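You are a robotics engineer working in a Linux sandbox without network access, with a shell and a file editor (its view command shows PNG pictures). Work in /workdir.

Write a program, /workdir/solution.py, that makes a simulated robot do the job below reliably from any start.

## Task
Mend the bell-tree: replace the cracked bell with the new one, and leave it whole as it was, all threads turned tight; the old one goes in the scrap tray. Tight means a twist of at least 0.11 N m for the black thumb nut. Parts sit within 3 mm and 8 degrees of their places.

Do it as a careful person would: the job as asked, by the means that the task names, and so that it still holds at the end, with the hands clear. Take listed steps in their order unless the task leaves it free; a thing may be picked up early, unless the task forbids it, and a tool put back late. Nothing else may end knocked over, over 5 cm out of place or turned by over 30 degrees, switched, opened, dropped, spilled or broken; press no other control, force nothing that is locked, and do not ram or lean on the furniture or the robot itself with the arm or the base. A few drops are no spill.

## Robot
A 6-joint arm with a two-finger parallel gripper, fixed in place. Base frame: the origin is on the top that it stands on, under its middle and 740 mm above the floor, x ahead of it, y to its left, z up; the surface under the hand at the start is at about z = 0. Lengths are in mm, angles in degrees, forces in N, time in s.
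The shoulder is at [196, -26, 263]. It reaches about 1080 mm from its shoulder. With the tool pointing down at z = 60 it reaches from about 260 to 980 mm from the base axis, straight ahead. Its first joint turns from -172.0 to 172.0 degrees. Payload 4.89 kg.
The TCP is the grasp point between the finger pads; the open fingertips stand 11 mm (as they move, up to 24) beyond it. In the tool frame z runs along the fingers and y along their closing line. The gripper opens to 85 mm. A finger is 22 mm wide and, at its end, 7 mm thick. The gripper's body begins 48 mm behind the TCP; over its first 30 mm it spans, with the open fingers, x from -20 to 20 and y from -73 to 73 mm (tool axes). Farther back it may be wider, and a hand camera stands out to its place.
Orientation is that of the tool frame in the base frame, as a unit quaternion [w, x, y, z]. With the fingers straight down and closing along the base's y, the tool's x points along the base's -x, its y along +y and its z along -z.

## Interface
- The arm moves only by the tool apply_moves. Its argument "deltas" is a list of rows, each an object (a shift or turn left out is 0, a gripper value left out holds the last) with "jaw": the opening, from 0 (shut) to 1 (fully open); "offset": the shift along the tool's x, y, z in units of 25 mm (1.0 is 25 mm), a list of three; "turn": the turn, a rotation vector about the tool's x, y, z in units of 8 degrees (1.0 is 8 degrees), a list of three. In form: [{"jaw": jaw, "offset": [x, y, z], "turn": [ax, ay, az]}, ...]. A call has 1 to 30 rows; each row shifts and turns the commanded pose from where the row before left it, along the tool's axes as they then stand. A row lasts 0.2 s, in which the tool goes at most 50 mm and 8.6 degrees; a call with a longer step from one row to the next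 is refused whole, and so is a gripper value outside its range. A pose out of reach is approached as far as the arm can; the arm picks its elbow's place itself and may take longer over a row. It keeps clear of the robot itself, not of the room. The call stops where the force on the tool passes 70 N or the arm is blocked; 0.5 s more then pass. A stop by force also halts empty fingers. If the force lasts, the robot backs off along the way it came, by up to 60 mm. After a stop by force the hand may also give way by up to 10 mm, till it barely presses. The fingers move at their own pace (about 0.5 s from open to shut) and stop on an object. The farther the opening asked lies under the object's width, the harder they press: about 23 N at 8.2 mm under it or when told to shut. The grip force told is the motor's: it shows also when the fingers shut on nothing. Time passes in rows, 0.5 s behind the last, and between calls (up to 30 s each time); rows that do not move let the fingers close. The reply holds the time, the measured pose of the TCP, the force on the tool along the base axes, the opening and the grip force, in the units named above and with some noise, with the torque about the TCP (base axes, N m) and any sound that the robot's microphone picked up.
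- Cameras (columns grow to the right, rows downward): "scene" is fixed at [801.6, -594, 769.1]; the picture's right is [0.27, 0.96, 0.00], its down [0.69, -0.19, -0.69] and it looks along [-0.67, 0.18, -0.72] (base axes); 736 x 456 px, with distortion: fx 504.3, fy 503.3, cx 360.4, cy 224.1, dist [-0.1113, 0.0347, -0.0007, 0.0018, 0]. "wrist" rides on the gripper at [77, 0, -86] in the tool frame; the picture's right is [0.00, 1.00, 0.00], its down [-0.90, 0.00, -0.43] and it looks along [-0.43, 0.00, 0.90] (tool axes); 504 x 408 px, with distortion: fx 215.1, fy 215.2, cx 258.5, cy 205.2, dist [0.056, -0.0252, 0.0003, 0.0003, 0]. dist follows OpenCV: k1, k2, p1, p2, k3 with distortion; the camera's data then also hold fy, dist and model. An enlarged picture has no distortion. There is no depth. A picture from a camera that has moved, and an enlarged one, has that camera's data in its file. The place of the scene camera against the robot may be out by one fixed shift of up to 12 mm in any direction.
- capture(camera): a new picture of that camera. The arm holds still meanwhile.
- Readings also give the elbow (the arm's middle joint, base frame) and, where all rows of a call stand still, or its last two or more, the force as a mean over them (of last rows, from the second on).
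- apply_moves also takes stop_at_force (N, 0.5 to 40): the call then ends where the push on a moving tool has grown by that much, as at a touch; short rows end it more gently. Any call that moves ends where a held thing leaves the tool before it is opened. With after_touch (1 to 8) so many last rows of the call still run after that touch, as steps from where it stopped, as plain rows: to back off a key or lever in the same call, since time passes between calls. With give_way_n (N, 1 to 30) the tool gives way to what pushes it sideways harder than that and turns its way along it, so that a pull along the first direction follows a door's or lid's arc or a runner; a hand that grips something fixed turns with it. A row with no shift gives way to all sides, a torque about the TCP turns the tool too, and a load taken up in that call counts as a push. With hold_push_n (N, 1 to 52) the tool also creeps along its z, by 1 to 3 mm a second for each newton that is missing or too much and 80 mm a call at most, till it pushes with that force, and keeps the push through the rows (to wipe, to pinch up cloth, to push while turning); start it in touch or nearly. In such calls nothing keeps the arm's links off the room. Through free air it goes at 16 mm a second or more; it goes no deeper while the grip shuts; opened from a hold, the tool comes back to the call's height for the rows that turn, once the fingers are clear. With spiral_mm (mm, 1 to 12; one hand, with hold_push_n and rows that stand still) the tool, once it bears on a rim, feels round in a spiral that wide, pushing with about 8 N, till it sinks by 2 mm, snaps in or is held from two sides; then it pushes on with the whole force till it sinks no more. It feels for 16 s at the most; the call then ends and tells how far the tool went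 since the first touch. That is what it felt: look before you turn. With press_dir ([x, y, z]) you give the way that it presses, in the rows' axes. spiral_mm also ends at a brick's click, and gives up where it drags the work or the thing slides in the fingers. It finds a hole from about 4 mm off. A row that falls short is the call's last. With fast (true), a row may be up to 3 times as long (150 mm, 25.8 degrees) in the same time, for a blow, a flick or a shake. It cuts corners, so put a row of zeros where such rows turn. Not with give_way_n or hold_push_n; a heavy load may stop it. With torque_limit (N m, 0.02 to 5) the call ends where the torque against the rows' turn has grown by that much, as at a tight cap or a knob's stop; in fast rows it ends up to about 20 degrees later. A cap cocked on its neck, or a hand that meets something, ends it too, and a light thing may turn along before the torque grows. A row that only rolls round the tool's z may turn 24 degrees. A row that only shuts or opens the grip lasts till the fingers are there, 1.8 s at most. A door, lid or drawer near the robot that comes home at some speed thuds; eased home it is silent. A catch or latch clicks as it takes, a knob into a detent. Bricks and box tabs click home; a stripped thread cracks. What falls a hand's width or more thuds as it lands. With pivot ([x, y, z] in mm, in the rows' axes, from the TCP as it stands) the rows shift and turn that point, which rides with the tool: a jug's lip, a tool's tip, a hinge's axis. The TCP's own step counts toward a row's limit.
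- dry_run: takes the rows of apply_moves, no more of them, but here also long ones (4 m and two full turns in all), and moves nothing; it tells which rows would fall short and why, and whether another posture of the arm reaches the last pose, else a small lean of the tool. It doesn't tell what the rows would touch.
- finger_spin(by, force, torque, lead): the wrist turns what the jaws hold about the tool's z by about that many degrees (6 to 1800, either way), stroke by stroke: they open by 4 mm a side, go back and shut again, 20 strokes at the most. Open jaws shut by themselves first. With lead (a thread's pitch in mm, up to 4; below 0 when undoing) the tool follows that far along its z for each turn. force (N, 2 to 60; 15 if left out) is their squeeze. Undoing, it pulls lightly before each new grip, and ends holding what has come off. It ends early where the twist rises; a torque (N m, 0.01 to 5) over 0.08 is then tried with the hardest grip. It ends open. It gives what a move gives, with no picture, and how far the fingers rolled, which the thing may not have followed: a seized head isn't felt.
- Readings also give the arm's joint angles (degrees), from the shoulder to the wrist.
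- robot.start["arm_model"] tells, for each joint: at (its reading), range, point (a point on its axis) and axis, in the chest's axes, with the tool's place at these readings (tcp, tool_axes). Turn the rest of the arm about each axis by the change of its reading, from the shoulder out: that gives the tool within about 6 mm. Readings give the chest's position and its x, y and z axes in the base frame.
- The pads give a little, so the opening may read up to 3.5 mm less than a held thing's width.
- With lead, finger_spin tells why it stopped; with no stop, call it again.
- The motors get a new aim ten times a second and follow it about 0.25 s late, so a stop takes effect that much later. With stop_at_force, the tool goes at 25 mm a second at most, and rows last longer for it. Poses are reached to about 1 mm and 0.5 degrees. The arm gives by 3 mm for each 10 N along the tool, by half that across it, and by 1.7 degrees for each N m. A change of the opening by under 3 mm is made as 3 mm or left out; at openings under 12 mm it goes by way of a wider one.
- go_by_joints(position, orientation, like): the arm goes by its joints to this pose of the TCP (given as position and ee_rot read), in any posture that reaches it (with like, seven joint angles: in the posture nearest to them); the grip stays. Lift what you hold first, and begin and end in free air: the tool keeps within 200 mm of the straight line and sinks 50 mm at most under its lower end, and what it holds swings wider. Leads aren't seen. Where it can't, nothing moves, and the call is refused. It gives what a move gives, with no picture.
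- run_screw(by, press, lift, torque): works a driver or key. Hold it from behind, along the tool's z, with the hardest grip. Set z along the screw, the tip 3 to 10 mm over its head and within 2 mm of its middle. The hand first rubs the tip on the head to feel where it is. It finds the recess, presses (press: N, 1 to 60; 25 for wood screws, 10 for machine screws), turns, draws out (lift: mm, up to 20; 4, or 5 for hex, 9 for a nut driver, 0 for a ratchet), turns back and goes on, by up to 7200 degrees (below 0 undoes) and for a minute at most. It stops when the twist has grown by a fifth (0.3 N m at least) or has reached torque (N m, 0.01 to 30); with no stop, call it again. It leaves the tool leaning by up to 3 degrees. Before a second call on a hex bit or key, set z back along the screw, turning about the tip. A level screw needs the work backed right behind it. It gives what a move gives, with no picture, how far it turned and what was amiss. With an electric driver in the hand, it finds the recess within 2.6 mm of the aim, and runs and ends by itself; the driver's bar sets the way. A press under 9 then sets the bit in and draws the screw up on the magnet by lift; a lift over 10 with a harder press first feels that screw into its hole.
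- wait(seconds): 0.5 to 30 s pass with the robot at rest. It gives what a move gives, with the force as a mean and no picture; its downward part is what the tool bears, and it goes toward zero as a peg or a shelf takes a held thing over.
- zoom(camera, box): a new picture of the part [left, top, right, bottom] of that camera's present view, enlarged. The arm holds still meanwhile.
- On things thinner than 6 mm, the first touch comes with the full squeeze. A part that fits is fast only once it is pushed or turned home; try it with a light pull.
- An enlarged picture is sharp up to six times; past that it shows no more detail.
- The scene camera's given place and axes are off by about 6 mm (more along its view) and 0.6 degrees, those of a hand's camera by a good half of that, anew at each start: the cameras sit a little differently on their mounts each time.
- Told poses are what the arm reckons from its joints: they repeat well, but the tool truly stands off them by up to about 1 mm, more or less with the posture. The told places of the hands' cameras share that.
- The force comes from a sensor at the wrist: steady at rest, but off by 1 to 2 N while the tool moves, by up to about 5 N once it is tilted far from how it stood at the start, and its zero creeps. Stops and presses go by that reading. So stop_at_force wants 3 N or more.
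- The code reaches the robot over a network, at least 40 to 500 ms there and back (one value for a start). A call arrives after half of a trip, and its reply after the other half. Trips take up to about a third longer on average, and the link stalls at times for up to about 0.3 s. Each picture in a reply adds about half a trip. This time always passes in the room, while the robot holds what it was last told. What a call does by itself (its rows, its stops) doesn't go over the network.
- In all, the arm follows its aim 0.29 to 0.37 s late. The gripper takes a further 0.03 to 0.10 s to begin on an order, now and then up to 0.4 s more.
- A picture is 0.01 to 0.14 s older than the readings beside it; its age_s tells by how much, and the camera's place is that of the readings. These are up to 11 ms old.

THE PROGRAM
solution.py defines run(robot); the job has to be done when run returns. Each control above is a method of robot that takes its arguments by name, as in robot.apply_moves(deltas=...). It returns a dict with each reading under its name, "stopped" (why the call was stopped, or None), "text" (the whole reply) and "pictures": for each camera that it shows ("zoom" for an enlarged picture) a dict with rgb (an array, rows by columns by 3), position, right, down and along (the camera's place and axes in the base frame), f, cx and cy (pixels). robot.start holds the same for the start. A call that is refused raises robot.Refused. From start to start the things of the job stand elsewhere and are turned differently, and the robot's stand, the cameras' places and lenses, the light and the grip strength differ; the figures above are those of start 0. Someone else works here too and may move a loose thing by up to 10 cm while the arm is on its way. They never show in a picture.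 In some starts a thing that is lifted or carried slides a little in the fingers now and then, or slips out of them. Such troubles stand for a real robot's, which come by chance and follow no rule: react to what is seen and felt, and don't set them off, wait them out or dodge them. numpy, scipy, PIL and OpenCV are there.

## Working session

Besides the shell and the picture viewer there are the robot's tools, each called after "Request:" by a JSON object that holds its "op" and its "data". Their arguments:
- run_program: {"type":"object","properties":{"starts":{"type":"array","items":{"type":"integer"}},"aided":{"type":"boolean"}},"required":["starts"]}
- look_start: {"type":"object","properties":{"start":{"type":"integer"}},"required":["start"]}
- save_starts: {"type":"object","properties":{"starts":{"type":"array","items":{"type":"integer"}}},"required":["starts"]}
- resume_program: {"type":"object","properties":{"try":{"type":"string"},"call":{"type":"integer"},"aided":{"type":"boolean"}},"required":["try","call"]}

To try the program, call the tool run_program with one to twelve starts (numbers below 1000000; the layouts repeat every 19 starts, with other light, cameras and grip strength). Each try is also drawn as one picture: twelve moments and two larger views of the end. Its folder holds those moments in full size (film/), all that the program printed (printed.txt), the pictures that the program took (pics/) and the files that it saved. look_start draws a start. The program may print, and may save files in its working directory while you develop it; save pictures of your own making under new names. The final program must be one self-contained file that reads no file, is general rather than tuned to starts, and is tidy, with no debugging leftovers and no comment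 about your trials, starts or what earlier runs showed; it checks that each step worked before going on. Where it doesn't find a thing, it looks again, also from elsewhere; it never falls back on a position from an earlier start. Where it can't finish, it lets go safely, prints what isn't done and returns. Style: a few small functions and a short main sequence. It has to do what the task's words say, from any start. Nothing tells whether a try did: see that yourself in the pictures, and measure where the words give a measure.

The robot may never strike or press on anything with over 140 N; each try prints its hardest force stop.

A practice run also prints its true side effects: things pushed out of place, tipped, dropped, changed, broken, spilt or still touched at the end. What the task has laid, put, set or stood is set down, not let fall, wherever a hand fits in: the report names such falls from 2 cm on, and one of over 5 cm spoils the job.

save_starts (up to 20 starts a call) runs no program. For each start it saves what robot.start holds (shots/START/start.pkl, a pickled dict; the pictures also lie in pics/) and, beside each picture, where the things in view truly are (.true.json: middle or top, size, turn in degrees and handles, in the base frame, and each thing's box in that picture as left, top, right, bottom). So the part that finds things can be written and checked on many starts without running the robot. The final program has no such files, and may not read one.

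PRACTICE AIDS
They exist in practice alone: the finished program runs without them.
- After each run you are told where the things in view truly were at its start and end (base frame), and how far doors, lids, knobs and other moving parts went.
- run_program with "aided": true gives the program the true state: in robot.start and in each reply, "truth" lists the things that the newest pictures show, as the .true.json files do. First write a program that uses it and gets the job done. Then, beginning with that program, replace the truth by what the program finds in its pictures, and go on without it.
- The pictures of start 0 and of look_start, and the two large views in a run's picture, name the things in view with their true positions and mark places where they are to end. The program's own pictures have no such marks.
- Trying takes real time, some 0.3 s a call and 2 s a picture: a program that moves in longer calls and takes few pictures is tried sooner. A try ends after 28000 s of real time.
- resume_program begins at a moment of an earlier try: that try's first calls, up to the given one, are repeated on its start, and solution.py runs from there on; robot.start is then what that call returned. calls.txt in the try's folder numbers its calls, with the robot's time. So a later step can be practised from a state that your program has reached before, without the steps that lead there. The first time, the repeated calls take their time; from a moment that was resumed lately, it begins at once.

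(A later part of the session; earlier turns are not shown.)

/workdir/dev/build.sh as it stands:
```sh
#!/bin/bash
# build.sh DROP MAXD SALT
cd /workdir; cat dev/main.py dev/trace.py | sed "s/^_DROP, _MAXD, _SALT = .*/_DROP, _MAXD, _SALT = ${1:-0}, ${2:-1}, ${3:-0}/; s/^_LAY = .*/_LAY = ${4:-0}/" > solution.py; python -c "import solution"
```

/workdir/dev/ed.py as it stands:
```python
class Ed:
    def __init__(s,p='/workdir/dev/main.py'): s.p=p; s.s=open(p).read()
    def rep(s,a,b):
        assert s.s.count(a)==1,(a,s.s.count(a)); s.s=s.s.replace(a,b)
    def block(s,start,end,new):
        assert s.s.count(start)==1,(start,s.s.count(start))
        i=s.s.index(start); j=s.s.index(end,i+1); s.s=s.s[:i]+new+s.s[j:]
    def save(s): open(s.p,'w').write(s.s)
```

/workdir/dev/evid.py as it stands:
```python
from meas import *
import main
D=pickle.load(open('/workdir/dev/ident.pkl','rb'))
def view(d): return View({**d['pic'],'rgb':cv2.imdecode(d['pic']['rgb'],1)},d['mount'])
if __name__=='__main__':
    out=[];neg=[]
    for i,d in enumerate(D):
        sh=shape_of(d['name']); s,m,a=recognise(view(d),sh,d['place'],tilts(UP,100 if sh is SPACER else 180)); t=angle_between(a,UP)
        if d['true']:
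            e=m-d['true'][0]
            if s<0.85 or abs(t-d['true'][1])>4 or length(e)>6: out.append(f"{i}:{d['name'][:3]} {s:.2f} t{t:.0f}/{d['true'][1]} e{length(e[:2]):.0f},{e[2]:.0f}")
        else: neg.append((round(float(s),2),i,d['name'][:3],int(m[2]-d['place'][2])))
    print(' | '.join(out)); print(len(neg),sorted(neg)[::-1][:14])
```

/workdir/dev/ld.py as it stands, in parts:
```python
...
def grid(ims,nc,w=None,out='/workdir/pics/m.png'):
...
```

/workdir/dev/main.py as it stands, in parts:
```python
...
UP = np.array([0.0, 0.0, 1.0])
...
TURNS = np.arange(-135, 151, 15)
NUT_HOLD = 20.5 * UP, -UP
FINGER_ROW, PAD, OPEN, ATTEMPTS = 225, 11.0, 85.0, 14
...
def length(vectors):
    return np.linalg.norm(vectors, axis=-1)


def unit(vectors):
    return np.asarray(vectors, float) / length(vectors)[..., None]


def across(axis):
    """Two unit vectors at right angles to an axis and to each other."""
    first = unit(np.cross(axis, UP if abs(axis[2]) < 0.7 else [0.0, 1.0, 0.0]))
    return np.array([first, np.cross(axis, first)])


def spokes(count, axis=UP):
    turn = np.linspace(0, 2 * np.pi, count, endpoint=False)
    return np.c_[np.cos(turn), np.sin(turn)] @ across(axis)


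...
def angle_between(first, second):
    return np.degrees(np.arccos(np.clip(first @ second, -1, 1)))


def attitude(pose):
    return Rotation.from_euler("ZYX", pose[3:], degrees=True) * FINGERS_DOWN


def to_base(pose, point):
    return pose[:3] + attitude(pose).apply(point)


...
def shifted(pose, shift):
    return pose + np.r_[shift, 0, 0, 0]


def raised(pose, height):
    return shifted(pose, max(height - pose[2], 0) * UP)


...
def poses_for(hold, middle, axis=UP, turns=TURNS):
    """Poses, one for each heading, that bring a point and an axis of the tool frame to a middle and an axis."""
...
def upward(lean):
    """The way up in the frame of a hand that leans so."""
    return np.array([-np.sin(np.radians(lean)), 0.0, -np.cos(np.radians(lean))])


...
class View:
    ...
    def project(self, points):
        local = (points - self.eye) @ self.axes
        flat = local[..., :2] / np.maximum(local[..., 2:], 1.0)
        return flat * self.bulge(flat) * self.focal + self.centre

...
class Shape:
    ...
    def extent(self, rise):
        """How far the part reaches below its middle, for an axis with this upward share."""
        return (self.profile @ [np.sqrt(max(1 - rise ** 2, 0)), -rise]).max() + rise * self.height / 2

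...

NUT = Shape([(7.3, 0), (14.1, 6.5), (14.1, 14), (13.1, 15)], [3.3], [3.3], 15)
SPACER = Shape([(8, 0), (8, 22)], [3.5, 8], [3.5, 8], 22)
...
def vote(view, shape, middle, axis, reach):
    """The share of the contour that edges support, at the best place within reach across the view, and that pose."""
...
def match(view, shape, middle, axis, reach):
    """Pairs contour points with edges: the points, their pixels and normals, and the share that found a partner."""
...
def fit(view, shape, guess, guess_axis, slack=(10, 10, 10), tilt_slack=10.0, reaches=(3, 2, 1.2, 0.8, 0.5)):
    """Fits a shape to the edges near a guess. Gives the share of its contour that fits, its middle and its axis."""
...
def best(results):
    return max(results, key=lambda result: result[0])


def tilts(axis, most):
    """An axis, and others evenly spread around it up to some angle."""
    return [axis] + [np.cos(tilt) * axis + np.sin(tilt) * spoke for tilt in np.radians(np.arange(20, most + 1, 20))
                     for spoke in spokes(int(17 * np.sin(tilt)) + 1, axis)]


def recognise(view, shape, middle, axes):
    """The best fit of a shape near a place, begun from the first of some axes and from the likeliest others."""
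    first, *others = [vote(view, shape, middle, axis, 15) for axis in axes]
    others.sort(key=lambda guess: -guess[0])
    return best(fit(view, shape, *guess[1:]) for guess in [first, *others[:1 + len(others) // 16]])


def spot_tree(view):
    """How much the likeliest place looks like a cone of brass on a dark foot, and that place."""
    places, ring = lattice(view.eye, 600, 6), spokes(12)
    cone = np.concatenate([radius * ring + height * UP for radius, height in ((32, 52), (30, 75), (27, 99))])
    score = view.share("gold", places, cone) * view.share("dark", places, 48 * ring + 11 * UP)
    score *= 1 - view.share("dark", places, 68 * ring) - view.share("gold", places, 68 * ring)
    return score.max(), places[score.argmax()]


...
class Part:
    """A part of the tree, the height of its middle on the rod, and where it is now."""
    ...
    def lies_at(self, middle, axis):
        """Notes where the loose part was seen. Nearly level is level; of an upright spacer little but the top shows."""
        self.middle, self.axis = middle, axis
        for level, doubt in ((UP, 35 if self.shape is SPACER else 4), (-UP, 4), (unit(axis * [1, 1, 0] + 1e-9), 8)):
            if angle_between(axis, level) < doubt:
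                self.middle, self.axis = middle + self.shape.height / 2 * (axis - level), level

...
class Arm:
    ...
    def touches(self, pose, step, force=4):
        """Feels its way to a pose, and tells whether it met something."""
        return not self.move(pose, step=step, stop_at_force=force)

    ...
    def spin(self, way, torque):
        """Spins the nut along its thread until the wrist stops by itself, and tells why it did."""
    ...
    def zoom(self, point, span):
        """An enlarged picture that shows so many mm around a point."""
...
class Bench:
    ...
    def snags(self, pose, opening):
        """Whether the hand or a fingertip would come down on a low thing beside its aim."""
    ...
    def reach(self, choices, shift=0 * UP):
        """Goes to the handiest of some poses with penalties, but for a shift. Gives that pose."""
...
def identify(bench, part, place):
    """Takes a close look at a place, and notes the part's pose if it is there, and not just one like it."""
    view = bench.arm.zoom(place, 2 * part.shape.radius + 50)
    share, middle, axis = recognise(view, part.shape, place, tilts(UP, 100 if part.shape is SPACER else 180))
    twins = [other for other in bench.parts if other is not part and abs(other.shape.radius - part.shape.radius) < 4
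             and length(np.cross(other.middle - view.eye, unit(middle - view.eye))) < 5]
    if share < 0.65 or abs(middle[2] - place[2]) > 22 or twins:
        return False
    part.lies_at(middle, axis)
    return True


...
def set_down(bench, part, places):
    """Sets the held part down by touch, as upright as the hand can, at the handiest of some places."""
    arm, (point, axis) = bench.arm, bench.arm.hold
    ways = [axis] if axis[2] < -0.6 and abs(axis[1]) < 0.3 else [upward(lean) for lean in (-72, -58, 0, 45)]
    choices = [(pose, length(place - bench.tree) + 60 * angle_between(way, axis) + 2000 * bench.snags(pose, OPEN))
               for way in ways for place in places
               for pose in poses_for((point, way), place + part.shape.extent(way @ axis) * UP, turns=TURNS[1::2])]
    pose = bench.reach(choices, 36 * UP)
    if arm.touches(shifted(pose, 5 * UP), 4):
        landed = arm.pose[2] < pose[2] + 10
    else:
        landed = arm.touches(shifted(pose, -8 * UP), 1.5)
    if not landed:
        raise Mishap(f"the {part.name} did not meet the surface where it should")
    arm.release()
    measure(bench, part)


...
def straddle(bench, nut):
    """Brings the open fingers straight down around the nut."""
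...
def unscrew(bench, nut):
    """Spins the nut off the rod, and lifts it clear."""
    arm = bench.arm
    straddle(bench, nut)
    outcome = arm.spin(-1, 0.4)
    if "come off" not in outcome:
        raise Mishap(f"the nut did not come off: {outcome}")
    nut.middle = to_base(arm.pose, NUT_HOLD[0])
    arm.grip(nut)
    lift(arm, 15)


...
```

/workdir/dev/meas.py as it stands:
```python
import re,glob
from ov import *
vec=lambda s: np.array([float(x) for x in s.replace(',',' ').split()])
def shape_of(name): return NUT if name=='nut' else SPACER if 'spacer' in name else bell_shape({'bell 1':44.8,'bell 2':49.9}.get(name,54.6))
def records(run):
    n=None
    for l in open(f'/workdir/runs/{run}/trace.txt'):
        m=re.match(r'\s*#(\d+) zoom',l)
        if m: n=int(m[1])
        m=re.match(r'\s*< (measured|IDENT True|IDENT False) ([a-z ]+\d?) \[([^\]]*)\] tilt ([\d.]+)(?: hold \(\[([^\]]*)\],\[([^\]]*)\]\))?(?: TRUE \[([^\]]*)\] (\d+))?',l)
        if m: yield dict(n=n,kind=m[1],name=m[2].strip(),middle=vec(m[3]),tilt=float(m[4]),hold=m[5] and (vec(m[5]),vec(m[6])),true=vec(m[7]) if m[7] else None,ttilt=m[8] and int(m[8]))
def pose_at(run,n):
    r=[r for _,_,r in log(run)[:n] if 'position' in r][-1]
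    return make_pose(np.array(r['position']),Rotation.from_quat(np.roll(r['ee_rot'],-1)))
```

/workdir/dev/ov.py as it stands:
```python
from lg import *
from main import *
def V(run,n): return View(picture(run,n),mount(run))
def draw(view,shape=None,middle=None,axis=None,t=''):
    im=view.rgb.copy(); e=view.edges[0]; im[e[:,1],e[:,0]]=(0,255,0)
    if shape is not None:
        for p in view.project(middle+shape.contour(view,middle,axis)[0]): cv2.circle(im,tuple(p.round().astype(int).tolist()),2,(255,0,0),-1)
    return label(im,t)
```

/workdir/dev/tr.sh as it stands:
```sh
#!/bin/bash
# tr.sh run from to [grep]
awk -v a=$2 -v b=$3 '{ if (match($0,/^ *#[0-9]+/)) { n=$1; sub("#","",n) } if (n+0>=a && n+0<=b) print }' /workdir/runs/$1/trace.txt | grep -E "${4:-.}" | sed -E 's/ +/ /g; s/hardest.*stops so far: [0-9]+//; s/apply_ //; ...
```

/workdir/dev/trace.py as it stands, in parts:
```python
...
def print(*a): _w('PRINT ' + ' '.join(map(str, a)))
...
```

```bash
cd /workdir/dev && cat > p.py <<'E'
from ed import Ed
e=Ed()
e.block('def tilts(axis, most):','def spot_tree','''def tilts(axis, most):
    """An axis, and others evenly spread around it up to some angle."""
    return [axis] + [np.cos(tilt) * axis + np.sin(tilt) * spoke for tilt in np.radians(np.arange(18, most + 1, 18))
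                     for spoke in spokes(int(18.5 * np.sin(tilt)) + 1, axis)]


def recognise(view, shape, middle, axes):
    """The best fit of a shape near a place and near one of some axes. In doubt, the part stands straight."""
    straight = [fit(view, shape, *vote(view, shape, middle, axis, 15)[1:], 10, 0.3)
                for axis in (UP, -UP) if max(axes @ axis) > 0.8]
    guesses = sorted((vote(view, shape, middle, axis, 15) for axis in axes), key=lambda guess: -guess[0])
    aslant = [fit(view, shape, *guess[1:]) for guess in guesses[:2 + len(axes) // 20]]
    return best([(share + 0.1, *pose) for share, *pose in straight] + aslant)


''')
e.rep('''        self.middle, self.axis = middle, axis
        for level, doubt in ((UP, 35 if self.shape is SPACER else 4), (-UP, 4), (unit(axis * [1, 1, 0] + 1e-9), 8)):
''','''        axis = -axis if self.shape is SPACER and axis[2] < 0 else axis
        self.middle, self.axis = middle, axis
        for level, doubt in ((UP, 35 if self.shape is SPACER else 4), (-UP, 4), (flattened(axis), 8)):
''')
e.rep('''def across(axis):''','''def flattened(axis):
    return unit(axis * [1, 1, 0] + [1e-9, 0, 0])


def across(axis):''')
e.rep('''tilts(UP, 100 if part.shape is SPACER else 180))
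''','''tilts(UP, 90 if part.shape is SPACER else 180))
    chance = max(match(view, part.shape, middle + aside * flattened(axis), axis, 0.8)[3] for aside in (-28, 28))
''')
e.rep('if share < 0.65 or abs','if share - chance < (0.45 if part.shape is SPACER else 0.6) or abs')
e.rep('''    ways = [axis] if axis[2] < -0.6 and abs(axis[1]) < 0.3 else [upward(lean) for lean in (-72, -58, 0, 45)]
    choices = [(pose, length(place - bench.tree) + 60 * angle_between(way, axis) + 2000 * bench.snags(pose, OPEN))
               for way in ways for place in places
               for pose in poses_for((point, way), place + part.shape.extent(way @ axis) * UP, turns=TURNS[1::2])]
    pose = bench.reach(choices, 36 * UP)
''','''    upright, choices = axis[2] < -0.6 and abs(axis[1]) < 0.3, []
    for way, lowest in [(axis, 0)] if upright else [(upward(lean), lowest) for lean, lowest in LOWEST_AT_LEAN.items()]:
        penalty = 60 * max(angle_between(way, axis), 20) + 10 * lowest
        choices += [(raised(pose, lowest), penalty + length(place - bench.tree) + 2000 * bench.snags(pose, OPEN))
                    for place in places
                    for pose in poses_for((point, way), place + part.shape.extent(way @ axis) * UP, turns=TURNS[1::2])]
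    pose = bench.reach(choices, 36 * UP)
''')
e.rep('''        landed = arm.touches(shifted(pose, -8 * UP), 1.5)
''','''        landed = arm.touches(shifted(pose, -8 * UP), 1.5) or not upright
''')
e.rep('''NUT_HOLD =''','''LOWEST_AT_LEAN = {-78: 38, -70: 23, -58: 0, 0: 0, 45: 0}
NUT_HOLD =''')
e.rep('''    """Spins the nut off the rod, and lifts it clear."""
    arm = bench.arm
    straddle(bench, nut)
''','''    """Spins the nut off the rod, and lifts it clear. One that has caught on the thread's start is run on first."""
    arm = bench.arm
    straddle(bench, nut)
    if nut.middle[2] > nut.seat + 3:
        arm.spin(1, 0.05)
''')
e.save()
E
python p.py; cat > e5.py <<'E'
from meas import *
from multiprocessing import Pool
def one(run):
    out=[]
    for r in records(run):
        if r['kind']!='measured': continue
        sh=shape_of(r['name']); v=V(run,r['n'])
        if r['hold']:
            p=pose_at(run,r['n']); a=attitude(p).apply(unit(r['hold'][1]))
            s,m,ax=fit(v,sh,*vote(v,sh,r['middle'],a,15)[1:],10,1.5)
            out.append(('H',r['name'][:3],run,r['n'],s,length((m-r['middle'])[:2]),(m-r['middle'])[2],angle_between(a,ax)))
        elif r['ttilt']==0 and r['tilt']<30:
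            s,m,ax=recognise(v,sh,r['middle'],tilts(UP,20)); P=Part('',sh,0,m,ax); P.lies_at(m,ax)
            out.append(('M',r['name'][:3],run,r['n'],s,length((P.middle-r['middle'])[:2]),(P.middle-r['true'])[2],angle_between(UP,P.axis)))
    return out
if __name__=='__main__':
    with Pool(2) as p: R=sum(p.map(one,['014_start0','014_start7','014_start9','015_start3','015_start16','015_start10']),[])
    G={}
    for r in R: G.setdefault(r[:2],[]).append(r)
    for k,v in G.items():
        A=np.array([r[4:] for r in v]); print(k,len(v),'min',A.min(0),'med',np.median(A,0),'max',A.max(0))
E
time OMP_NUM_THREADS=1 python e5.py
```

```text
('M', 'bel') 30 min [ 0.53  0.   -1.03  0.  ] med [ 1.1   0.02 -0.33  0.  ] max [ 1.1   3.2  16.93  0.  ]
('M', 'spa') 29 min [ 0.92  0.   -0.3   0.  ] med [1.08 0.08 0.75 0.  ] max [1.1  5.98 2.05 0.  ]
('H', 'cra') 6 min [ 0.94  0.   -0.01  0.02] med [0.96 0.24 0.3  0.05] max [0.99 0.68 1.53 0.19]
('M', 'cra') 6 min [1.03 0.01 0.43 0.  ] med [1.04 0.02 0.83 0.  ] max [1.08 0.04 1.14 0.  ]
('M', 'new') 7 min [ 0.96  0.02 -0.52  0.  ] med [ 1.04  0.03 -0.1   0.  ] max [1.1  0.08 0.63 0.  ]
('H', 'new') 13 min [ 0.92  0.   -0.12  0.  ] med [0.99 0.1  0.02 0.03] max [1.   0.95 1.31 0.18]
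('H', 'spa') 29 min [ 0.83  0.   -0.86  0.01] med [ 0.95  0.09 -0.21  0.09] max [ 1.    0.95 -0.01  0.94]
('H', 'bel') 26 min [ 0.68  0.   -0.78  0.  ] med [1.   0.12 0.23 0.02] max [1.   3.2  0.84 1.06]
('M', 'nut') 14 min [ 1.    0.03 -6.42  0.  ] med [ 1.09  0.19 -0.11  0.  ] max [1.1  1.35 1.24 0.  ]
('H', 'nut') 10 min [ 0.87  0.   -7.14  0.03] med [ 0.93  0.28 -0.03  0.12] max [1.   0.9  4.74 0.29]
real	0m17.098s
user	0m30.233s
sys	0m0.568s
```

```bash
cd /workdir/dev && sed -i "s/out.append(('H',/r['middle']=to_base(p,r['hold'][0]); out.append(('H',/" e5.py && cat >> e5.py <<'E'
    print([(r[:4],np.round(r[4:],2).tolist()) for r in R if r[5]>0.35 or abs(r[6])>1.6])
E
OMP_NUM_THREADS=1 python e5.py | tail -1
```

```text
[(('M', 'spa', '014_start0', 306), [1.0, 5.98, -0.17, 0.0]), (('M', 'nut', '014_start0', 451), [1.1, 0.84, -0.19, 0.0]), (('M', 'nut', '014_start0', 454), [1.09, 0.39, -0.93, 0.0]), (('M', 'spa', '014_start7', 397), [0.95, 5.42, 0.32, 0.0]), (('H', 'nut', '014_start7', 551), [0.92, 0.55, -7.14, 0.19]), (('M', 'nut', '014_start9', 89), [1.0, 0.4, -5.64, 0.0]), (('M', 'nut', '014_start9', 102), [1.0, 0.23, -6.42, 0.0]), (('M', 'nut', '014_start9', 304), [1.08, 1.35, -0.63, 0.0]), (('M', 'nut', '014_start9', 310), [1.01, 0.43, -4.87, 0.0]), (('M', 'nut', '015_start16', 471), [1.0, 0.67, -5.11, 0.0]), (('M', 'spa', '015_start10', 431), [1.08, 0.02, 1.71, 0.0]), (('M', 'spa', '015_start10', 481), [1.09, 0.01, 2.05, 0.0]), (('M', 'bel', '015_start10', 555), [0.53, 3.05, 16.93, 0.0]), (('M', 'bel', '015_start10', 558), [0.62, 3.2, 16.63, 0.0])]
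```

```bash
cd /workdir/dev && cat > e6.py <<'E'
from meas import *
ims=[]
for run,n in (('014_start7',551),('014_start9',89),('014_start9',310),('015_start16',471)):
    r=[r for r in records(run) if r['n']==n][0]; v=V(run,n)
    s,m,a=fit(v,NUT,*vote(v,NUT,r['middle'],UP,15)[1:],10,0.3); print(r['middle'],r['true'],round(s,2),m)
    im=draw(v,NUT,m,a); c=v.project(m).astype(int).clip(170,[im.shape[1]-170,im.shape[0]-170])
    crop=lambda im: im[c[1]-170:c[1]+170,c[0]-170:c[0]+170]
    ims.append(np.vstack([crop(v.rgb),crop(im)]))
grid(ims,4,340)
E
python e6.py
```

```text
[ 601.71 -137.35   23.4 ] [ 602. -138.   23.] 0.9 [ 601.74 -137.32   23.48]
[ 635.19 -140.      8.27] [ 635. -140.    8.] 0.9 [ 634.83 -140.17    2.36]
[ 635.54 -357.32    8.43] [ 636. -357.    8.] 0.91 [ 635.12 -357.42    3.13]
[566.99 -99.71   8.32] [ 567. -100.    8.] 0.9 [566.34 -99.89   2.89]
```

View /workdir/pics/m.png

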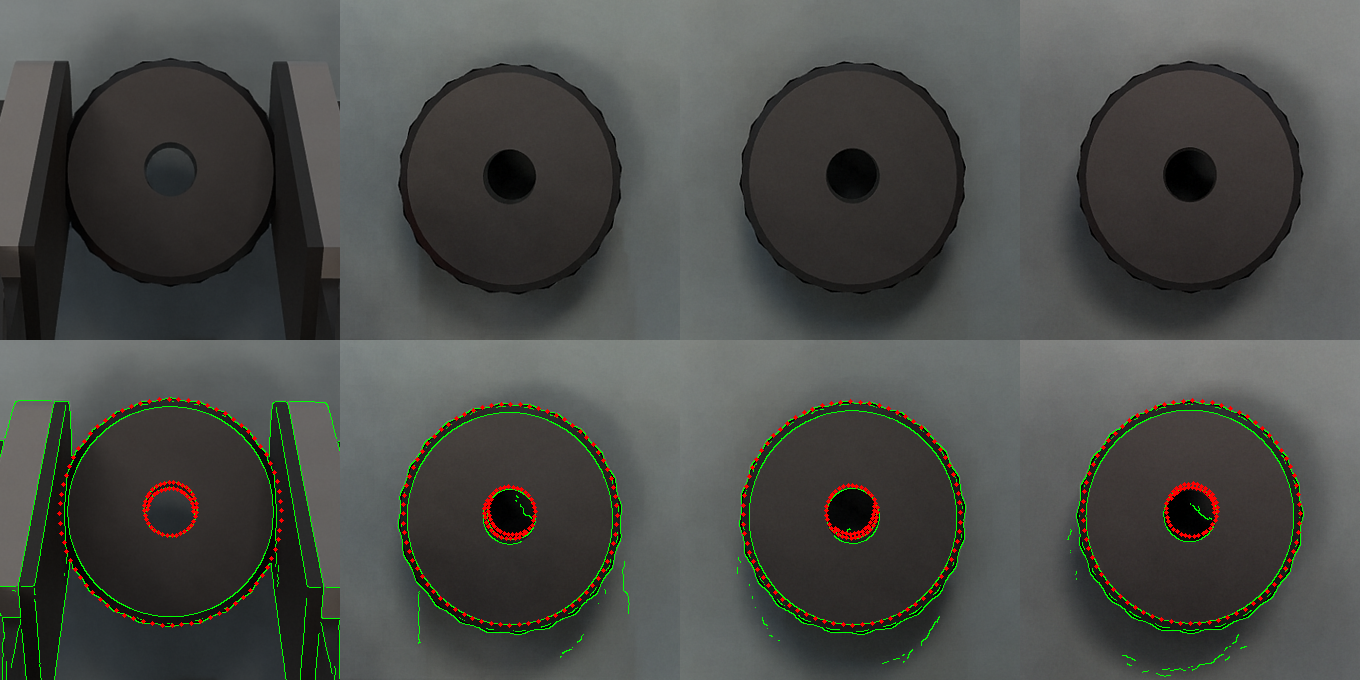

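```bash
cd /workdir/dev && sed -i 's/(13.1, 15)\], \[3.3\], \[3.3\], 15)/(13.1, 15)], [3.3, 13.1], [3.3, 7.3], 15)/' main.py && OMP_NUM_THREADS=1 python e5.py | tail -3; cat > e2.py <<'E'
from evid import *
from multiprocessing import Pool
def one(i):
    d=D[i]; sh=shape_of(d['name']); v=view(d)
    s,m,a=recognise(v,sh,d['place'],tilts(UP,90 if sh is SPACER else 180))
    ch=max(match(v,sh,m+k*flattened(a),a,0.8)[3] for k in (-28,28)); P=Part('',sh,0,m,a); P.lies_at(m,a)
    return i,s-ch,P.middle,angle_between(P.axis,UP)
if __name__=='__main__':
    with Pool(2) as p: R=p.map(one,[i for i,d in enumerate(D) if d['name'][:3] in sys.argv[1]])
    G={}
    for i,s,m,t in R:
        d=D[i]; G.setdefault((d['name'][:3].replace('new','bel'),bool(d['true'])),[]).append((round(float(s),2),i))
        if d['true'] and (abs(t-d['true'][1])>4 or length(m-d['true'][0])>5): print(i,d['name'],round(t),d['true'][1],(m-d['true'][0]).round(),end=' | ')
    for k,v in G.items(): print(k,len(v),sorted(v,reverse=not k[1])[:7])
E
time OMP_NUM_THREADS=1 python e2.py nut,spa,bel,new
```

```text
('M', 'nut') 14 min [ 1.07  0.   -1.38  0.  ] med [ 1.09  0.17 -0.31  0.  ] max [1.1  1.3  1.08 0.  ]
('H', 'nut') 10 min [ 0.91  0.01 -0.58  0.04] med [ 0.94  0.03 -0.24  0.1 ] max [0.98 0.52 4.52 0.52]
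[(('M', 'spa', '014_start0', 306), [1.0, 5.98, -0.17, 0.0]), (('M', 'nut', '014_start0', 451), [1.1, 0.75, -0.8, 0.0]), (('M', 'nut', '014_start0', 454), [1.09, 0.36, -1.38, 0.0]), (('M', 'nut', '014_start7', 70), [1.1, 0.38, 0.64, 0.0]), (('M', 'spa', '014_start7', 397), [0.95, 5.42, 0.32, 0.0]), (('M', 'nut', '014_start9', 102), [1.1, 0.46, -0.93, 0.0]), (('M', 'nut', '014_start9', 304), [1.07, 1.3, -0.85, 0.0]), (('H', 'nut', '015_start3', 1103), [0.95, 0.45, 4.5, 0.52]), (('H', 'nut', '015_start16', 476), [0.96, 0.52, 4.52, 0.46]), (('M', 'spa', '015_start10', 431), [1.08, 0.02, 1.71, 0.0]), (('M', 'spa', '015_start10', 481), [1.09, 0.01, 2.05, 0.0]), (('M', 'bel', '015_start10', 555), [0.53, 3.05, 16.93, 0.0]), (('M', 'bel', '015_start10', 558), [0.62, 3.2, 16.63, 0.0])]
7 new bell 20 20 [ 1.  3. -7.] | 18 spacer 2 0 0 [ 1.  1. -5.] | 19 spacer 2 0 0 [ 2.  2. -7.] | 20 spacer 2 0 0 [ 0.  2. -5.] | 82 spacer 1 69 90 [-5.  2.  8.] | 86 spacer 1 90 90 [ 2. -0.  7.] | 118 spacer 1 75 90 [-1. -2.  5.] | 122 spacer 1 90 90 [ 2. -1.  5.] | 198 spacer 1 90 90 [ 2. -1.  5.] | ('bel', True) 35 [(0.79, 10), (0.82, 79), (0.82, 194), (0.83, 25), (0.86, 7), (0.86, 46), (0.87, 22)]
('nut', True) 23 [(0.82, 11), (0.83, 6), (0.85, 213), (0.86, 201), (0.87, 205), (0.87, 210), (0.9, 78)]
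('spa', True) 28 [(0.46, 118), (0.48, 103), (0.51, 43), (0.54, 27), (0.54, 122), (0.56, 86), (0.59, 136)]
('spa', False) 124 [(0.54, 70), (0.53, 184), (0.51, 75), (0.5, 73), (0.49, 179), (0.46, 168), (0.43, 180)]
('bel', False) 4 [(0.74, 47), (0.6, 49), (0.56, 50), (0.53, 48)]
real	3m14.401s
user	5m36.849s
sys	0m0.716s
```

```bash
cd /workdir/dev && cat > e6.py <<'E'
from meas import *
ims=[]
for run,n in (('015_start3',1103),('015_start16',476),('014_start9',304),('014_start0',451)):
    r=[r for r in records(run) if r['n']==n][0]; v=V(run,n)
    s,m,a=fit(v,NUT,*vote(v,NUT,r['middle'],UP,15)[1:],10,1.5); print(r['middle'],r['hold'] and to_base(pose_at(run,n),r['hold'][0]),r['true'],r['tilt'],round(s,2),m)
E
python e6.py; cat > p.py <<'E'
from ed import Ed
e=Ed()
e.block('def identify(bench, part, place):','def search','''def identify(bench, part, place):
    """Takes a close look at a place, and notes the part's pose if it is there, and not clutter or one like it."""
    view = bench.arm.zoom(place, 2 * part.shape.radius + 50)
    share, middle, axis = recognise(view, part.shape, place, tilts(UP, 90 if part.shape is SPACER else 180))
    clutter = max(match(view, part.shape, middle + aside * flattened(axis), axis, 0.8)[3] for aside in (-28, 28))
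    was_bare = length((bench.spots - middle)[:, :2]).min(initial=1e3) < 50
    twins = [other for other in bench.parts if other is not part and abs(other.shape.radius - part.shape.radius) < 4
             and length(np.cross(other.middle - view.eye, unit(middle - view.eye))) < 5]
    if share - clutter < (0.45 if was_bare else 0.6) or abs(middle[2] - place[2]) > 22 or twins:
        return False
    part.lies_at(middle, axis)
    return True


''')
e.save()
E
python p.py
```

```text
[ 425.1  -293.73   24.56] [ 424.45 -293.96   19.05] [ 424. -294.   23.] 0.2 0.95 [ 424.88 -293.98   23.56]
[566.89 -99.57  23.82] [ 566.16 -100.13   18.01] [567. -99.  23.] 0.2 0.96 [566.57 -99.84  22.52]
[ 636.79 -357.09    1.45] None [ 636. -357.    8.] 11.4 0.97 [ 635.51 -357.22    7.1 ]
[ 181.95 -620.09    7.08] None [ 182. -620.    8.] 6.7 1.0 [ 181.83 -619.38    7.09]
```

```bash
cd /workdir && dev/build.sh 0
```

```text
(no output)
```

Request:
{"op": "run_program", "data": {"starts": [2,4,12,13,14,15,17,18], "aided": true}}

```text
start 2: the program ran to its end; ended at 807 s after 313 calls; force stops 0; side effects: none; picture: runs/016_start2/film.png
truly, at the start (base frame, mm): bell tree stand middle [492.0, -267.0, 97.0], turned 121.0 degrees; brass bell middle [492.0, -267.0, 52.0], turned 121.0 degrees; brass bell middle [492.0, -267.0, 75.0], turned 121.0 degrees; brass bell middle [492.0, -267.0, 99.0], turned 121.0 degrees; new bell middle [248.0, -254.0, 20.0], turned -89.0 degrees; brass bell middle [492.0, -267.0, 147.0], turned 121.0 degrees; brass bell middle [492.0, -267.0, 171.0], turned 121.0 degrees; black thumb nut middle [492.0, -267.0, 190.0], turned 121.0 degrees; cracked bell middle [492.0, -267.0, 123.0], turned 121.0 degrees; scrap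 tray top [722.0, -209.0, 4.0], turned -175.0 degrees; felted board middle [315.0, -211.0, 6.0], turned -171.0 degrees; scrap tray middle [722.0, -209.0, 13.0], turned -175.0 degrees; bell tree leaflet middle [237.0, -482.0, 133.0], turned 175.0 degrees
truly, at the end (base frame, mm): bell tree stand middle [492.0, -267.0, 97.0], turned 121.0 degrees; brass bell middle [492.0, -267.0, 52.0], turned 121.0 degrees; brass bell middle [492.0, -267.0, 75.0], turned 121.0 degrees; brass bell middle [492.0, -267.0, 99.0], turned 121.0 degrees; new bell middle [493.0, -266.0, 123.0], turned -88.0 degrees; brass bell middle [493.0, -267.0, 147.0], turned 121.0 degrees; brass bell middle [492.0, -266.0, 171.0], turned 121.0 degrees; black thumb nut middle [492.0, -267.0, 190.0], turned 129.0 degrees; cracked bell middle [721.0, -210.0, 15.0], turned 170.0 degrees; scrap tray top [722.0, -209.0, 4.0], turned -175.0 degrees; bell tree leaflet middle [237.0, -482.0, 133.0], turned 175.0 degrees; felted board middle [315.0, -211.0, 6.0], turned -171.0 degrees; scrap tray middle [722.0, -209.0, 13.0], turned -175.0 degrees

start 4: the program ran to its end; ended at 809 s after 327 calls; force stops 0; side effects: none; picture: runs/016_start4/film.png
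truly, at the start (base frame, mm): bell tree stand middle [312.0, -435.0, 97.0], turned -166.0 degrees; brass bell middle [312.0, -435.0, 52.0], turned -166.0 degrees; brass bell middle [312.0, -435.0, 75.0], turned -166.0 degrees; brass bell middle [312.0, -435.0, 99.0], turned -166.0 degrees; new bell middle [181.0, -284.0, 19.0], turned 171.0 degrees; brass bell middle [312.0, -435.0, 147.0], turned -166.0 degrees; brass bell middle [312.0, -435.0, 171.0], turned -166.0 degrees; black thumb nut middle [312.0, -435.0, 190.0], turned -166.0 degrees; cracked bell middle [312.0, -435.0, 123.0], turned -166.0 degrees; scrap tray top [407.0, -642.0, 4.0], turned 126.0 degrees; felted board middle [110.0, -341.0, 6.0], turned 138.0 degrees
truly, at the end (base frame, mm): bell tree stand middle [312.0, -435.0, 97.0], turned -166.0 degrees; brass bell middle [311.0, -435.0, 51.0], turned -166.0 degrees; brass bell middle [311.0, -435.0, 75.0], turned -167.0 degrees; brass bell middle [311.0, -435.0, 99.0], turned -167.0 degrees; new bell middle [313.0, -435.0, 123.0], turned -180.0 degrees; brass bell middle [311.0, -435.0, 147.0], turned 125.0 degrees; brass bell middle [312.0, -434.0, 171.0], turned -166.0 degrees; black thumb nut middle [312.0, -435.0, 189.0], turned 164.0 degrees; cracked bell middle [407.0, -642.0, 15.0], turned -132.0 degrees; scrap tray top [407.0, -642.0, 4.0], turned 126.0 degrees; felted board middle [110.0, -341.0, 6.0], turned 138.0 degrees; bell tree leaflet middle [-113.0, -485.0, 133.0], turned 118.0 degrees; scrap tray middle [407.0, -642.0, 13.0], turned 126.0 degrees

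start 12: the program ran to its end; ended at 816 s after 405 calls; force stops 0; side effects: none; picture: runs/016_start12/film.png
truly, at the start (base frame, mm): bell tree stand middle [268.0, -460.0, 97.0], turned 79.0 degrees; brass bell middle [268.0, -460.0, 52.0], turned 79.0 degrees; brass bell middle [268.0, -460.0, 75.0], turned 79.0 degrees; brass bell middle [268.0, -460.0, 99.0], turned 79.0 degrees; new bell middle [16.0, -377.0, 23.0], turned -47.0 degrees; brass bell middle [268.0, -460.0, 147.0], turned 79.0 degrees; brass bell middle [268.0, -460.0, 171.0], turned 79.0 degrees; black thumb nut middle [268.0, -460.0, 190.0], turned 79.0 degrees; cracked bell middle [268.0, -460.0, 123.0], turned 79.0 degrees; scrap tray top [356.0, -664.0, 4.0], turned 150.0 degrees
truly, at the end (base frame, mm): bell tree stand middle [268.0, -460.0, 97.0], turned 79.0 degrees; brass bell middle [268.0, -460.0, 52.0], turned 79.0 degrees; brass bell middle [268.0, -460.0, 75.0], turned 79.0 degrees; brass bell middle [268.0, -460.0, 99.0], turned 79.0 degrees; new bell middle [269.0, -460.0, 123.0], turned -41.0 degrees; brass bell middle [269.0, -460.0, 147.0], turned 64.0 degrees; brass bell middle [269.0, -460.0, 171.0], turned 78.0 degrees; black thumb nut middle [268.0, -460.0, 190.0], turned 103.0 degrees; cracked bell middle [356.0, -663.0, 15.0], turned 98.0 degrees; scrap tray top [356.0, -664.0, 4.0], turned 150.0 degrees; scrap tray middle [356.0, -664.0, 13.0], turned 150.0 degrees; felted board middle [74.0, -378.0, 6.0], turned 135.0 degrees; bell tree leaflet middle [-137.0, -477.0, 133.0], turned 127.0 degrees

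start 13: the program ran to its end; ended at 877 s after 347 calls; force stops 0; side effects: none; picture: runs/016_start13/film.png
truly, at the start (base frame, mm): bell tree stand middle [554.0, -292.0, 97.0], turned -158.0 degrees; brass bell middle [554.0, -292.0, 52.0], turned -158.0 degrees; brass bell middle [554.0, -292.0, 75.0], turned -158.0 degrees; brass bell middle [554.0, -292.0, 99.0], turned -158.0 degrees; new bell middle [391.0, -142.0, 20.0], turned -127.0 degrees; brass bell middle [554.0, -292.0, 147.0], turned -158.0 degrees; brass bell middle [554.0, -292.0, 171.0], turned -158.0 degrees; black thumb nut middle [554.0, -292.0, 190.0], turned -158.0 degrees; cracked bell middle [554.0, -292.0, 123.0], turned -158.0 degrees; scrap tray top [729.0, -208.0, 4.0], turned 168.0 degrees
truly, at the end (base frame, mm): bell tree stand middle [554.0, -293.0, 97.0], turned -158.0 degrees; brass bell middle [554.0, -293.0, 52.0], turned -158.0 degrees; brass bell middle [554.0, -293.0, 75.0], turned -159.0 degrees; brass bell middle [554.0, -293.0, 99.0], turned -159.0 degrees; new bell middle [554.0, -293.0, 123.0], turned -128.0 degrees; brass bell middle [554.0, -293.0, 147.0], turned -165.0 degrees; brass bell middle [555.0, -292.0, 171.0], turned -6.0 degrees; black thumb nut middle [554.0, -293.0, 190.0], turned -121.0 degrees; cracked bell middle [726.0, -209.0, 15.0], turned -97.0 degrees; scrap tray top [729.0, -208.0, 4.0], turned 168.0 degrees; bell tree leaflet middle [226.0, -462.0, 133.0], turned 180.0 degrees; felted board middle [326.0, -204.0, 6.0], turned -171.0 degrees; scrap tray middle [729.0, -208.0, 13.0], turned 168.0 degrees

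start 14: the program ran to its end; ended at 933 s after 364 calls; force stops 0; side effects: none; picture: runs/016_start14/film.png
truly, at the start (base frame, mm): bell tree stand middle [201.0, -412.0, 97.0], turned 164.0 degrees; brass bell middle [201.0, -412.0, 52.0], turned 164.0 degrees; brass bell middle [201.0, -412.0, 75.0], turned 164.0 degrees; brass bell middle [201.0, -412.0, 99.0], turned 164.0 degrees; new bell middle [22.0, -313.0, 23.0], turned 116.0 degrees; brass bell middle [201.0, -412.0, 147.0], turned 164.0 degrees; brass bell middle [201.0, -412.0, 171.0], turned 164.0 degrees; black thumb nut middle [201.0, -412.0, 190.0], turned 164.0 degrees; cracked bell middle [201.0, -412.0, 123.0], turned 164.0 degrees; scrap tray top [331.0, -629.0, 4.0], turned 134.0 degrees
truly, at the end (base frame, mm): bell tree stand middle [201.0, -412.0, 97.0], turned 164.0 degrees; brass bell middle [201.0, -412.0, 52.0], turned 164.0 degrees; brass bell middle [201.0, -412.0, 75.0], turned 164.0 degrees; brass bell middle [201.0, -412.0, 99.0], turned 164.0 degrees; new bell middle [201.0, -412.0, 123.0], turned 120.0 degrees; brass bell middle [201.0, -413.0, 147.0], turned 180.0 degrees; brass bell middle [201.0, -412.0, 171.0], turned 150.0 degrees; black thumb nut middle [201.0, -412.0, 190.0], turned -176.0 degrees; cracked bell middle [333.0, -629.0, 15.0], turned -169.0 degrees; scrap tray top [331.0, -629.0, 4.0], turned 134.0 degrees; scrap tray middle [331.0, -629.0, 13.0], turned 134.0 degrees; felted board middle [39.0, -343.0, 6.0], turned 135.0 degrees; bell tree leaflet middle [-130.0, -477.0, 133.0], turned 140.0 degrees

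start 15: the program ran to its end; ended at 874 s after 356 calls; force stops 0; side effects: none; picture: runs/016_start15/film.png
truly, at the start (base frame, mm): bell tree stand middle [204.0, -560.0, 97.0], turned 108.0 degrees; brass bell middle [204.0, -560.0, 52.0], turned 108.0 degrees; brass bell middle [204.0, -560.0, 75.0], turned 108.0 degrees; brass bell middle [204.0, -560.0, 99.0], turned 108.0 degrees; new bell middle [-13.0, -363.0, 23.0], turned 108.0 degrees; brass bell middle [205.0, -560.0, 147.0], turned 108.0 degrees; brass bell middle [205.0, -560.0, 171.0], turned 108.0 degrees; black thumb nut middle [204.0, -560.0, 190.0], turned 108.0 degrees; cracked bell middle [204.0, -560.0, 123.0], turned 108.0 degrees; scrap tray top [377.0, -672.0, 4.0], turned 122.0 degrees
truly, at the end (base frame, mm): bell tree stand middle [204.0, -560.0, 97.0], turned 108.0 degrees; brass bell middle [204.0, -560.0, 52.0], turned 108.0 degrees; brass bell middle [204.0, -560.0, 75.0], turned 108.0 degrees; brass bell middle [204.0, -560.0, 99.0], turned 108.0 degrees; new bell middle [203.0, -560.0, 123.0], turned 127.0 degrees; brass bell middle [205.0, -561.0, 147.0], turned 123.0 degrees; brass bell middle [204.0, -560.0, 171.0], turned 93.0 degrees; black thumb nut middle [204.0, -560.0, 190.0], turned 149.0 degrees; cracked bell middle [376.0, -673.0, 15.0], turned 137.0 degrees; scrap tray top [377.0, -672.0, 4.0], turned 122.0 degrees; scrap tray middle [377.0, -672.0, 13.0], turned 122.0 degrees; felted board middle [67.0, -371.0, 6.0], turned 132.0 degrees

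start 17: the program ran to its end; ended at 1665 s after 922 calls; force stops 0; side effects: none; picture: runs/016_start17/film.png
truly, at the start (base frame, mm): bell tree stand middle [227.0, -450.0, 97.0], turned 160.0 degrees; brass bell middle [227.0, -450.0, 52.0], turned 160.0 degrees; brass bell middle [227.0, -450.0, 75.0], turned 160.0 degrees; brass bell middle [227.0, -450.0, 99.0], turned 160.0 degrees; new bell middle [72.0, -392.0, 19.0], turned -91.0 degrees; brass bell middle [227.0, -450.0, 147.0], turned 160.0 degrees; brass bell middle [227.0, -450.0, 171.0], turned 160.0 degrees; black thumb nut middle [227.0, -450.0, 190.0], turned 160.0 degrees; cracked bell middle [227.0, -450.0, 123.0], turned 160.0 degrees; scrap tray top [354.0, -592.0, 4.0], turned 137.0 degrees
truly, at the end (base frame, mm): bell tree stand middle [227.0, -450.0, 97.0], turned 160.0 degrees; brass bell middle [227.0, -451.0, 52.0], turned 160.0 degrees; brass bell middle [227.0, -451.0, 76.0], turned 160.0 degrees; brass bell middle [227.0, -451.0, 99.0], turned 160.0 degrees; new bell middle [72.0, -392.0, 19.0], turned -91.0 degrees; brass bell middle [227.0, -450.0, 147.0], turned 160.0 degrees; brass bell middle [227.0, -450.0, 171.0], turned 168.0 degrees; black thumb nut middle [307.0, -342.0, 8.0], turned 152.0 degrees; cracked bell middle [227.0, -451.0, 123.0], turned 160.0 degrees; scrap tray top [354.0, -592.0, 4.0], turned 137.0 degrees; felted board middle [63.0, -300.0, 6.0], turned 135.0 degrees; bell tree leaflet middle [-189.0, -396.0, 133.0], turned 141.0 degrees

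start 18: the program ran to its end; ended at 880 s after 337 calls; force stops 0; side effects: none; picture: runs/016_start18/film.png
truly, at the start (base frame, mm): bell tree stand middle [199.0, -550.0, 97.0], turned 110.0 degrees; brass bell middle [199.0, -550.0, 52.0], turned 110.0 degrees; brass bell middle [199.0, -550.0, 75.0], turned 110.0 degrees; brass bell middle [199.0, -550.0, 99.0], turned 110.0 degrees; new bell middle [145.0, -335.0, 23.0], turned -177.0 degrees; brass bell middle [199.0, -550.0, 147.0], turned 110.0 degrees; brass bell middle [199.0, -550.0, 171.0], turned 110.0 degrees; black thumb nut middle [199.0, -550.0, 190.0], turned 110.0 degrees; cracked bell middle [199.0, -550.0, 123.0], turned 110.0 degrees; scrap tray top [364.0, -668.0, 4.0], turned 135.0 degrees
truly, at the end (base frame, mm): bell tree stand middle [199.0, -550.0, 97.0], turned 110.0 degrees; brass bell middle [198.0, -550.0, 52.0], turned 110.0 degrees; brass bell middle [198.0, -550.0, 75.0], turned 110.0 degrees; brass bell middle [198.0, -550.0, 99.0], turned 110.0 degrees; new bell middle [199.0, -550.0, 123.0], turned 177.0 degrees; brass bell middle [198.0, -550.0, 147.0], turned 128.0 degrees; brass bell middle [198.0, -551.0, 171.0], turned 111.0 degrees; black thumb nut middle [199.0, -550.0, 190.0], turned 144.0 degrees; cracked bell middle [364.0, -668.0, 15.0], turned 139.0 degrees; scrap tray top [364.0, -668.0, 4.0], turned 135.0 degrees; scrap tray middle [364.0, -668.0, 13.0], turned 135.0 degrees; felted board middle [77.0, -372.0, 6.0], turned 139.0 degrees
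```

```bash
cd /workdir; python dev/sm.py '016*' 1300
```

```text
== 016_start12 cpu 24 #261 spacer 2 gone
== 016_start13 cpu 22 #88 bell 1 slip (#105 z172 t0)
== 016_start14 cpu 22 #209 spacer 2 gone
== 016_start15 cpu 22 #206 spacer 2 gone
== 016_start17 cpu 641 #100 bell 1 slip #165 10F bell 1 is not to be seen #227 9F bell 1 is not to be seen #289 9F bell 1 is not to be seen #353 10F bell 1 is not to be seen #412 8F bell 1 is not to be seen #477 10F bell 1 is not to be seen #541 9F bell 1 is not to be seen #600 8F bell 1 is not to be seen #668 11F bell 1 is not to be seen #733 10F bell 1 is not to be seen #791 8F bell 1 is not to be seen #853 9F bell 1 is not to be seen #918 10F bell 1 is not to be seen #918 The bell-tree is not mended: the bell 1 could not be brought to its pl #918 Not done: park the bell 1 #918 Not done: park the spacer 1 #918 Not done: park the bell 2 #918 Not done: park the spacer 2 #918 Not done: scrap the cracked bell #918 Not done: thread the new bell #918 Not done: thread the spacer 2 #918 Not done: thread the bell 2 #918 Not done: thread the spacer 1 #918 Not done: thread the bell 1 #918 Not done: fasten the nut
== 016_start18 cpu 18 
== 016_start2 cpu 18 
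== 016_start4 cpu 18 
```

```bash
cd /workdir && dev/tr.sh 016_start17 88 122 . 170; dev/tr.sh 016_start13 82 89 . 170
```

```text
 #88 zoom
 = best ((1.0,[307.5 -342.1 8.1],[-0.0 -0.0 1.0]),(0.9,[307.5 -341.8 8.4],[-0.0 -0.0 1.0]),(0.9,[307.4 -341.8 8.3],[0.0 -0.0 1.0])) -> (1.0,[307.5 -342.1 8.1],[-0.0 -0.0 
 < measured nut [307.5 -342.1 8.1] tilt 0.0 TRUE [307, -342, 8] 0
 #89 capture
 = in_tray nut -> False
> bring bell 1 park
 > pick bell 1
 #91 t292 p[225.0,-458.3,224.1] F[1.5,2.7,0.6] w85.0 
 = reach <80> [0.0 0.0 40.0] -> [226.1 -458.2 184.1 79.2 -39.0 -0.0]
 > check_tree 
 #92 zoom
 = fit V92 S55 -> (1.0,[226.9 -450.8 5.0])
 #93 zoom
 = fit V93 S3 -> (1.0,[226.9 -451.2 190.8])
 < tree [226.9 -451.2 -0.1]
 #94 t295 p[225.3,-457.9,223.5] F[1.4,2.5,0.8] w59.3 
 #95 t297 p[224.7,-457.5,183.0] F[1.8,3.2,0.7] w59.3 G 
 #96 t298 p[226.0,-458.2,184.2] F[1.0,2.7,0.6] w59.3 
 #97 t301 p[226.0,-458.2,184.2] F[0.9,2.6,0.9] w46.4 
 #98 t302 p[225.0,-458.4,204.5] F[1.0,3.2,-0.2] w46.4 G 
 > park bell 1
 #100 t304 p[307.8,-446.8,239.6] F[1.5,2.3,0.0] w0.0 stopped in row 4: the held thing left the tool
 ! reach: Mishap('the bell 1 slipped out of the fingers')
 ! park: Mishap('the bell 1 slipped out of the fingers')
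 PRINT Trying again: the bell 1 slipped out of the fingers.
 > clear_hand 
 #101 t306 p[308.0,-446.8,239.5] F[1.2,2.4,0.1] w16.0 
 #102 t308 p[307.9,-446.9,279.3] F[0.9,2.7,0.8] w16.0 
 #103 t309 p[307.9,-446.8,279.6] F[1.1,2.7,0.8] w85.0 
 #104 t310 p[307.9,-446.8,279.6] F[1.1,2.7,1.0] w85.0 
 #106 t312 p[229.2,-484.4,269.8] F[1.3,1.8,0.1] w85.0 
 = reach <20> -> [229.4 -484.6 269.5 94.1 -25.0 -0.0]
 > check_tree 
 #107 zoom
 = fit V107 S55 -> (1.0,[227.1 -450.8 5.4])
 #108 zoom
 = fit V108 S3 -> (0.9,[227.2 -450.9 190.8])
 < tree [227.2 -450.9 -0.1]
 > find_tray 
 #110 t316 p[179.5,-638.3,269.5] F[0.9,2.2,1.1] w85.0 
 = reach <20> -> [179.6 -638.2 269.5 14.6 -25.0 0.0]
 #111 capture
 = spot_tray (V111) [353.4 -592.7 18.0] -> (1.0,[353.1 -592.8 0.0])
 #113 t317 p[172.5,-639.7,269.5] F[1.0,1.7,0.9] w85.0 
 = reach <20> -> [172.2 -640.0 269.5 14.6 -25.0 -0.0]
 #114 capture
 = spot_tray (V114) [353.1 -592.8 0.0] -> (1.0,[353.2 -592.5 0.0])
 < tray [353.2 -592.5 0.0]
 > search bell 1
 #116 t323 p[481.1,-396.5,268.9] F[0.2,-0.3,1.8] w85.0 
 = reach <20> -> [481.4 -396.7 269.5 193.9 -25.0 -0.0]
 #117 zoom
 = best -> (0.5,[284.4 -606.5 18.5],[-0.7 -0.6 0.3])
 #119 t328 p[424.7,-495.0,269.1] F[0.5,-0.5,1.6] w85.0 
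 = reach <20> -> [425.2 -495.2 269.5 218.3 -25.0 -0.0]
 > identify bell 1 [284.4 -606.5 18.5]
 #120 zoom
 = best <10> -> (0.3,[287.8 -604.2 18.0],[-0.7 -0.6 0.2])
 < IDENT False bell 1 [306.9 -439.8 226.2] tilt 0.1 TRUE [227, -450, 171] 0
 = best -> (0.5,[231.7 -461.7 17.7],[-0.9 0.3 0.0])
 #122 t334 p[410.9,-447.1,269.1] F[0.3,-0.5,1.7] w85.0 
 = reach <20> -> [411.0 -447.3 269.5 184.6 -25.0 -0.0]
 > identify bell 1 [231.7 -461.7 17.7]
 #82 zoom
 = fit V82 S55 -> (1.0,[553.4 -292.6 6.1])
 #83 zoom
 = fit V83 S3 -> (0.8,[553.6 -292.6 190.9])
 < tree [553.6 -292.6 -0.0]
 #84 t313 p[558.8,-289.3,225.0] F[1.5,-0.4,1.8] w59.3 
 #85 t315 p[558.8,-289.8,184.4] F[1.5,-0.3,1.6] w59.3 G 
 #86 t316 p[559.3,-288.7,184.2] F[1.6,-0.4,1.7] w59.3 
 #87 t318 p[559.5,-288.6,184.3] F[1.9,-0.2,1.9] w46.4 
 #88 t321 p[559.7,-288.9,207.9] F[1.8,-0.6,2.6] w5.5 G stopped in row 4: the held thing left the tool
 ! pick: Mishap('the bell 1 slipped out of the fingers')
 PRINT Trying again: the bell 1 slipped out of the fingers.
 > clear_hand 
 #89 t322 p[559.7,-288.9,207.8] F[1.7,0.0,1.6] w21.8 
```

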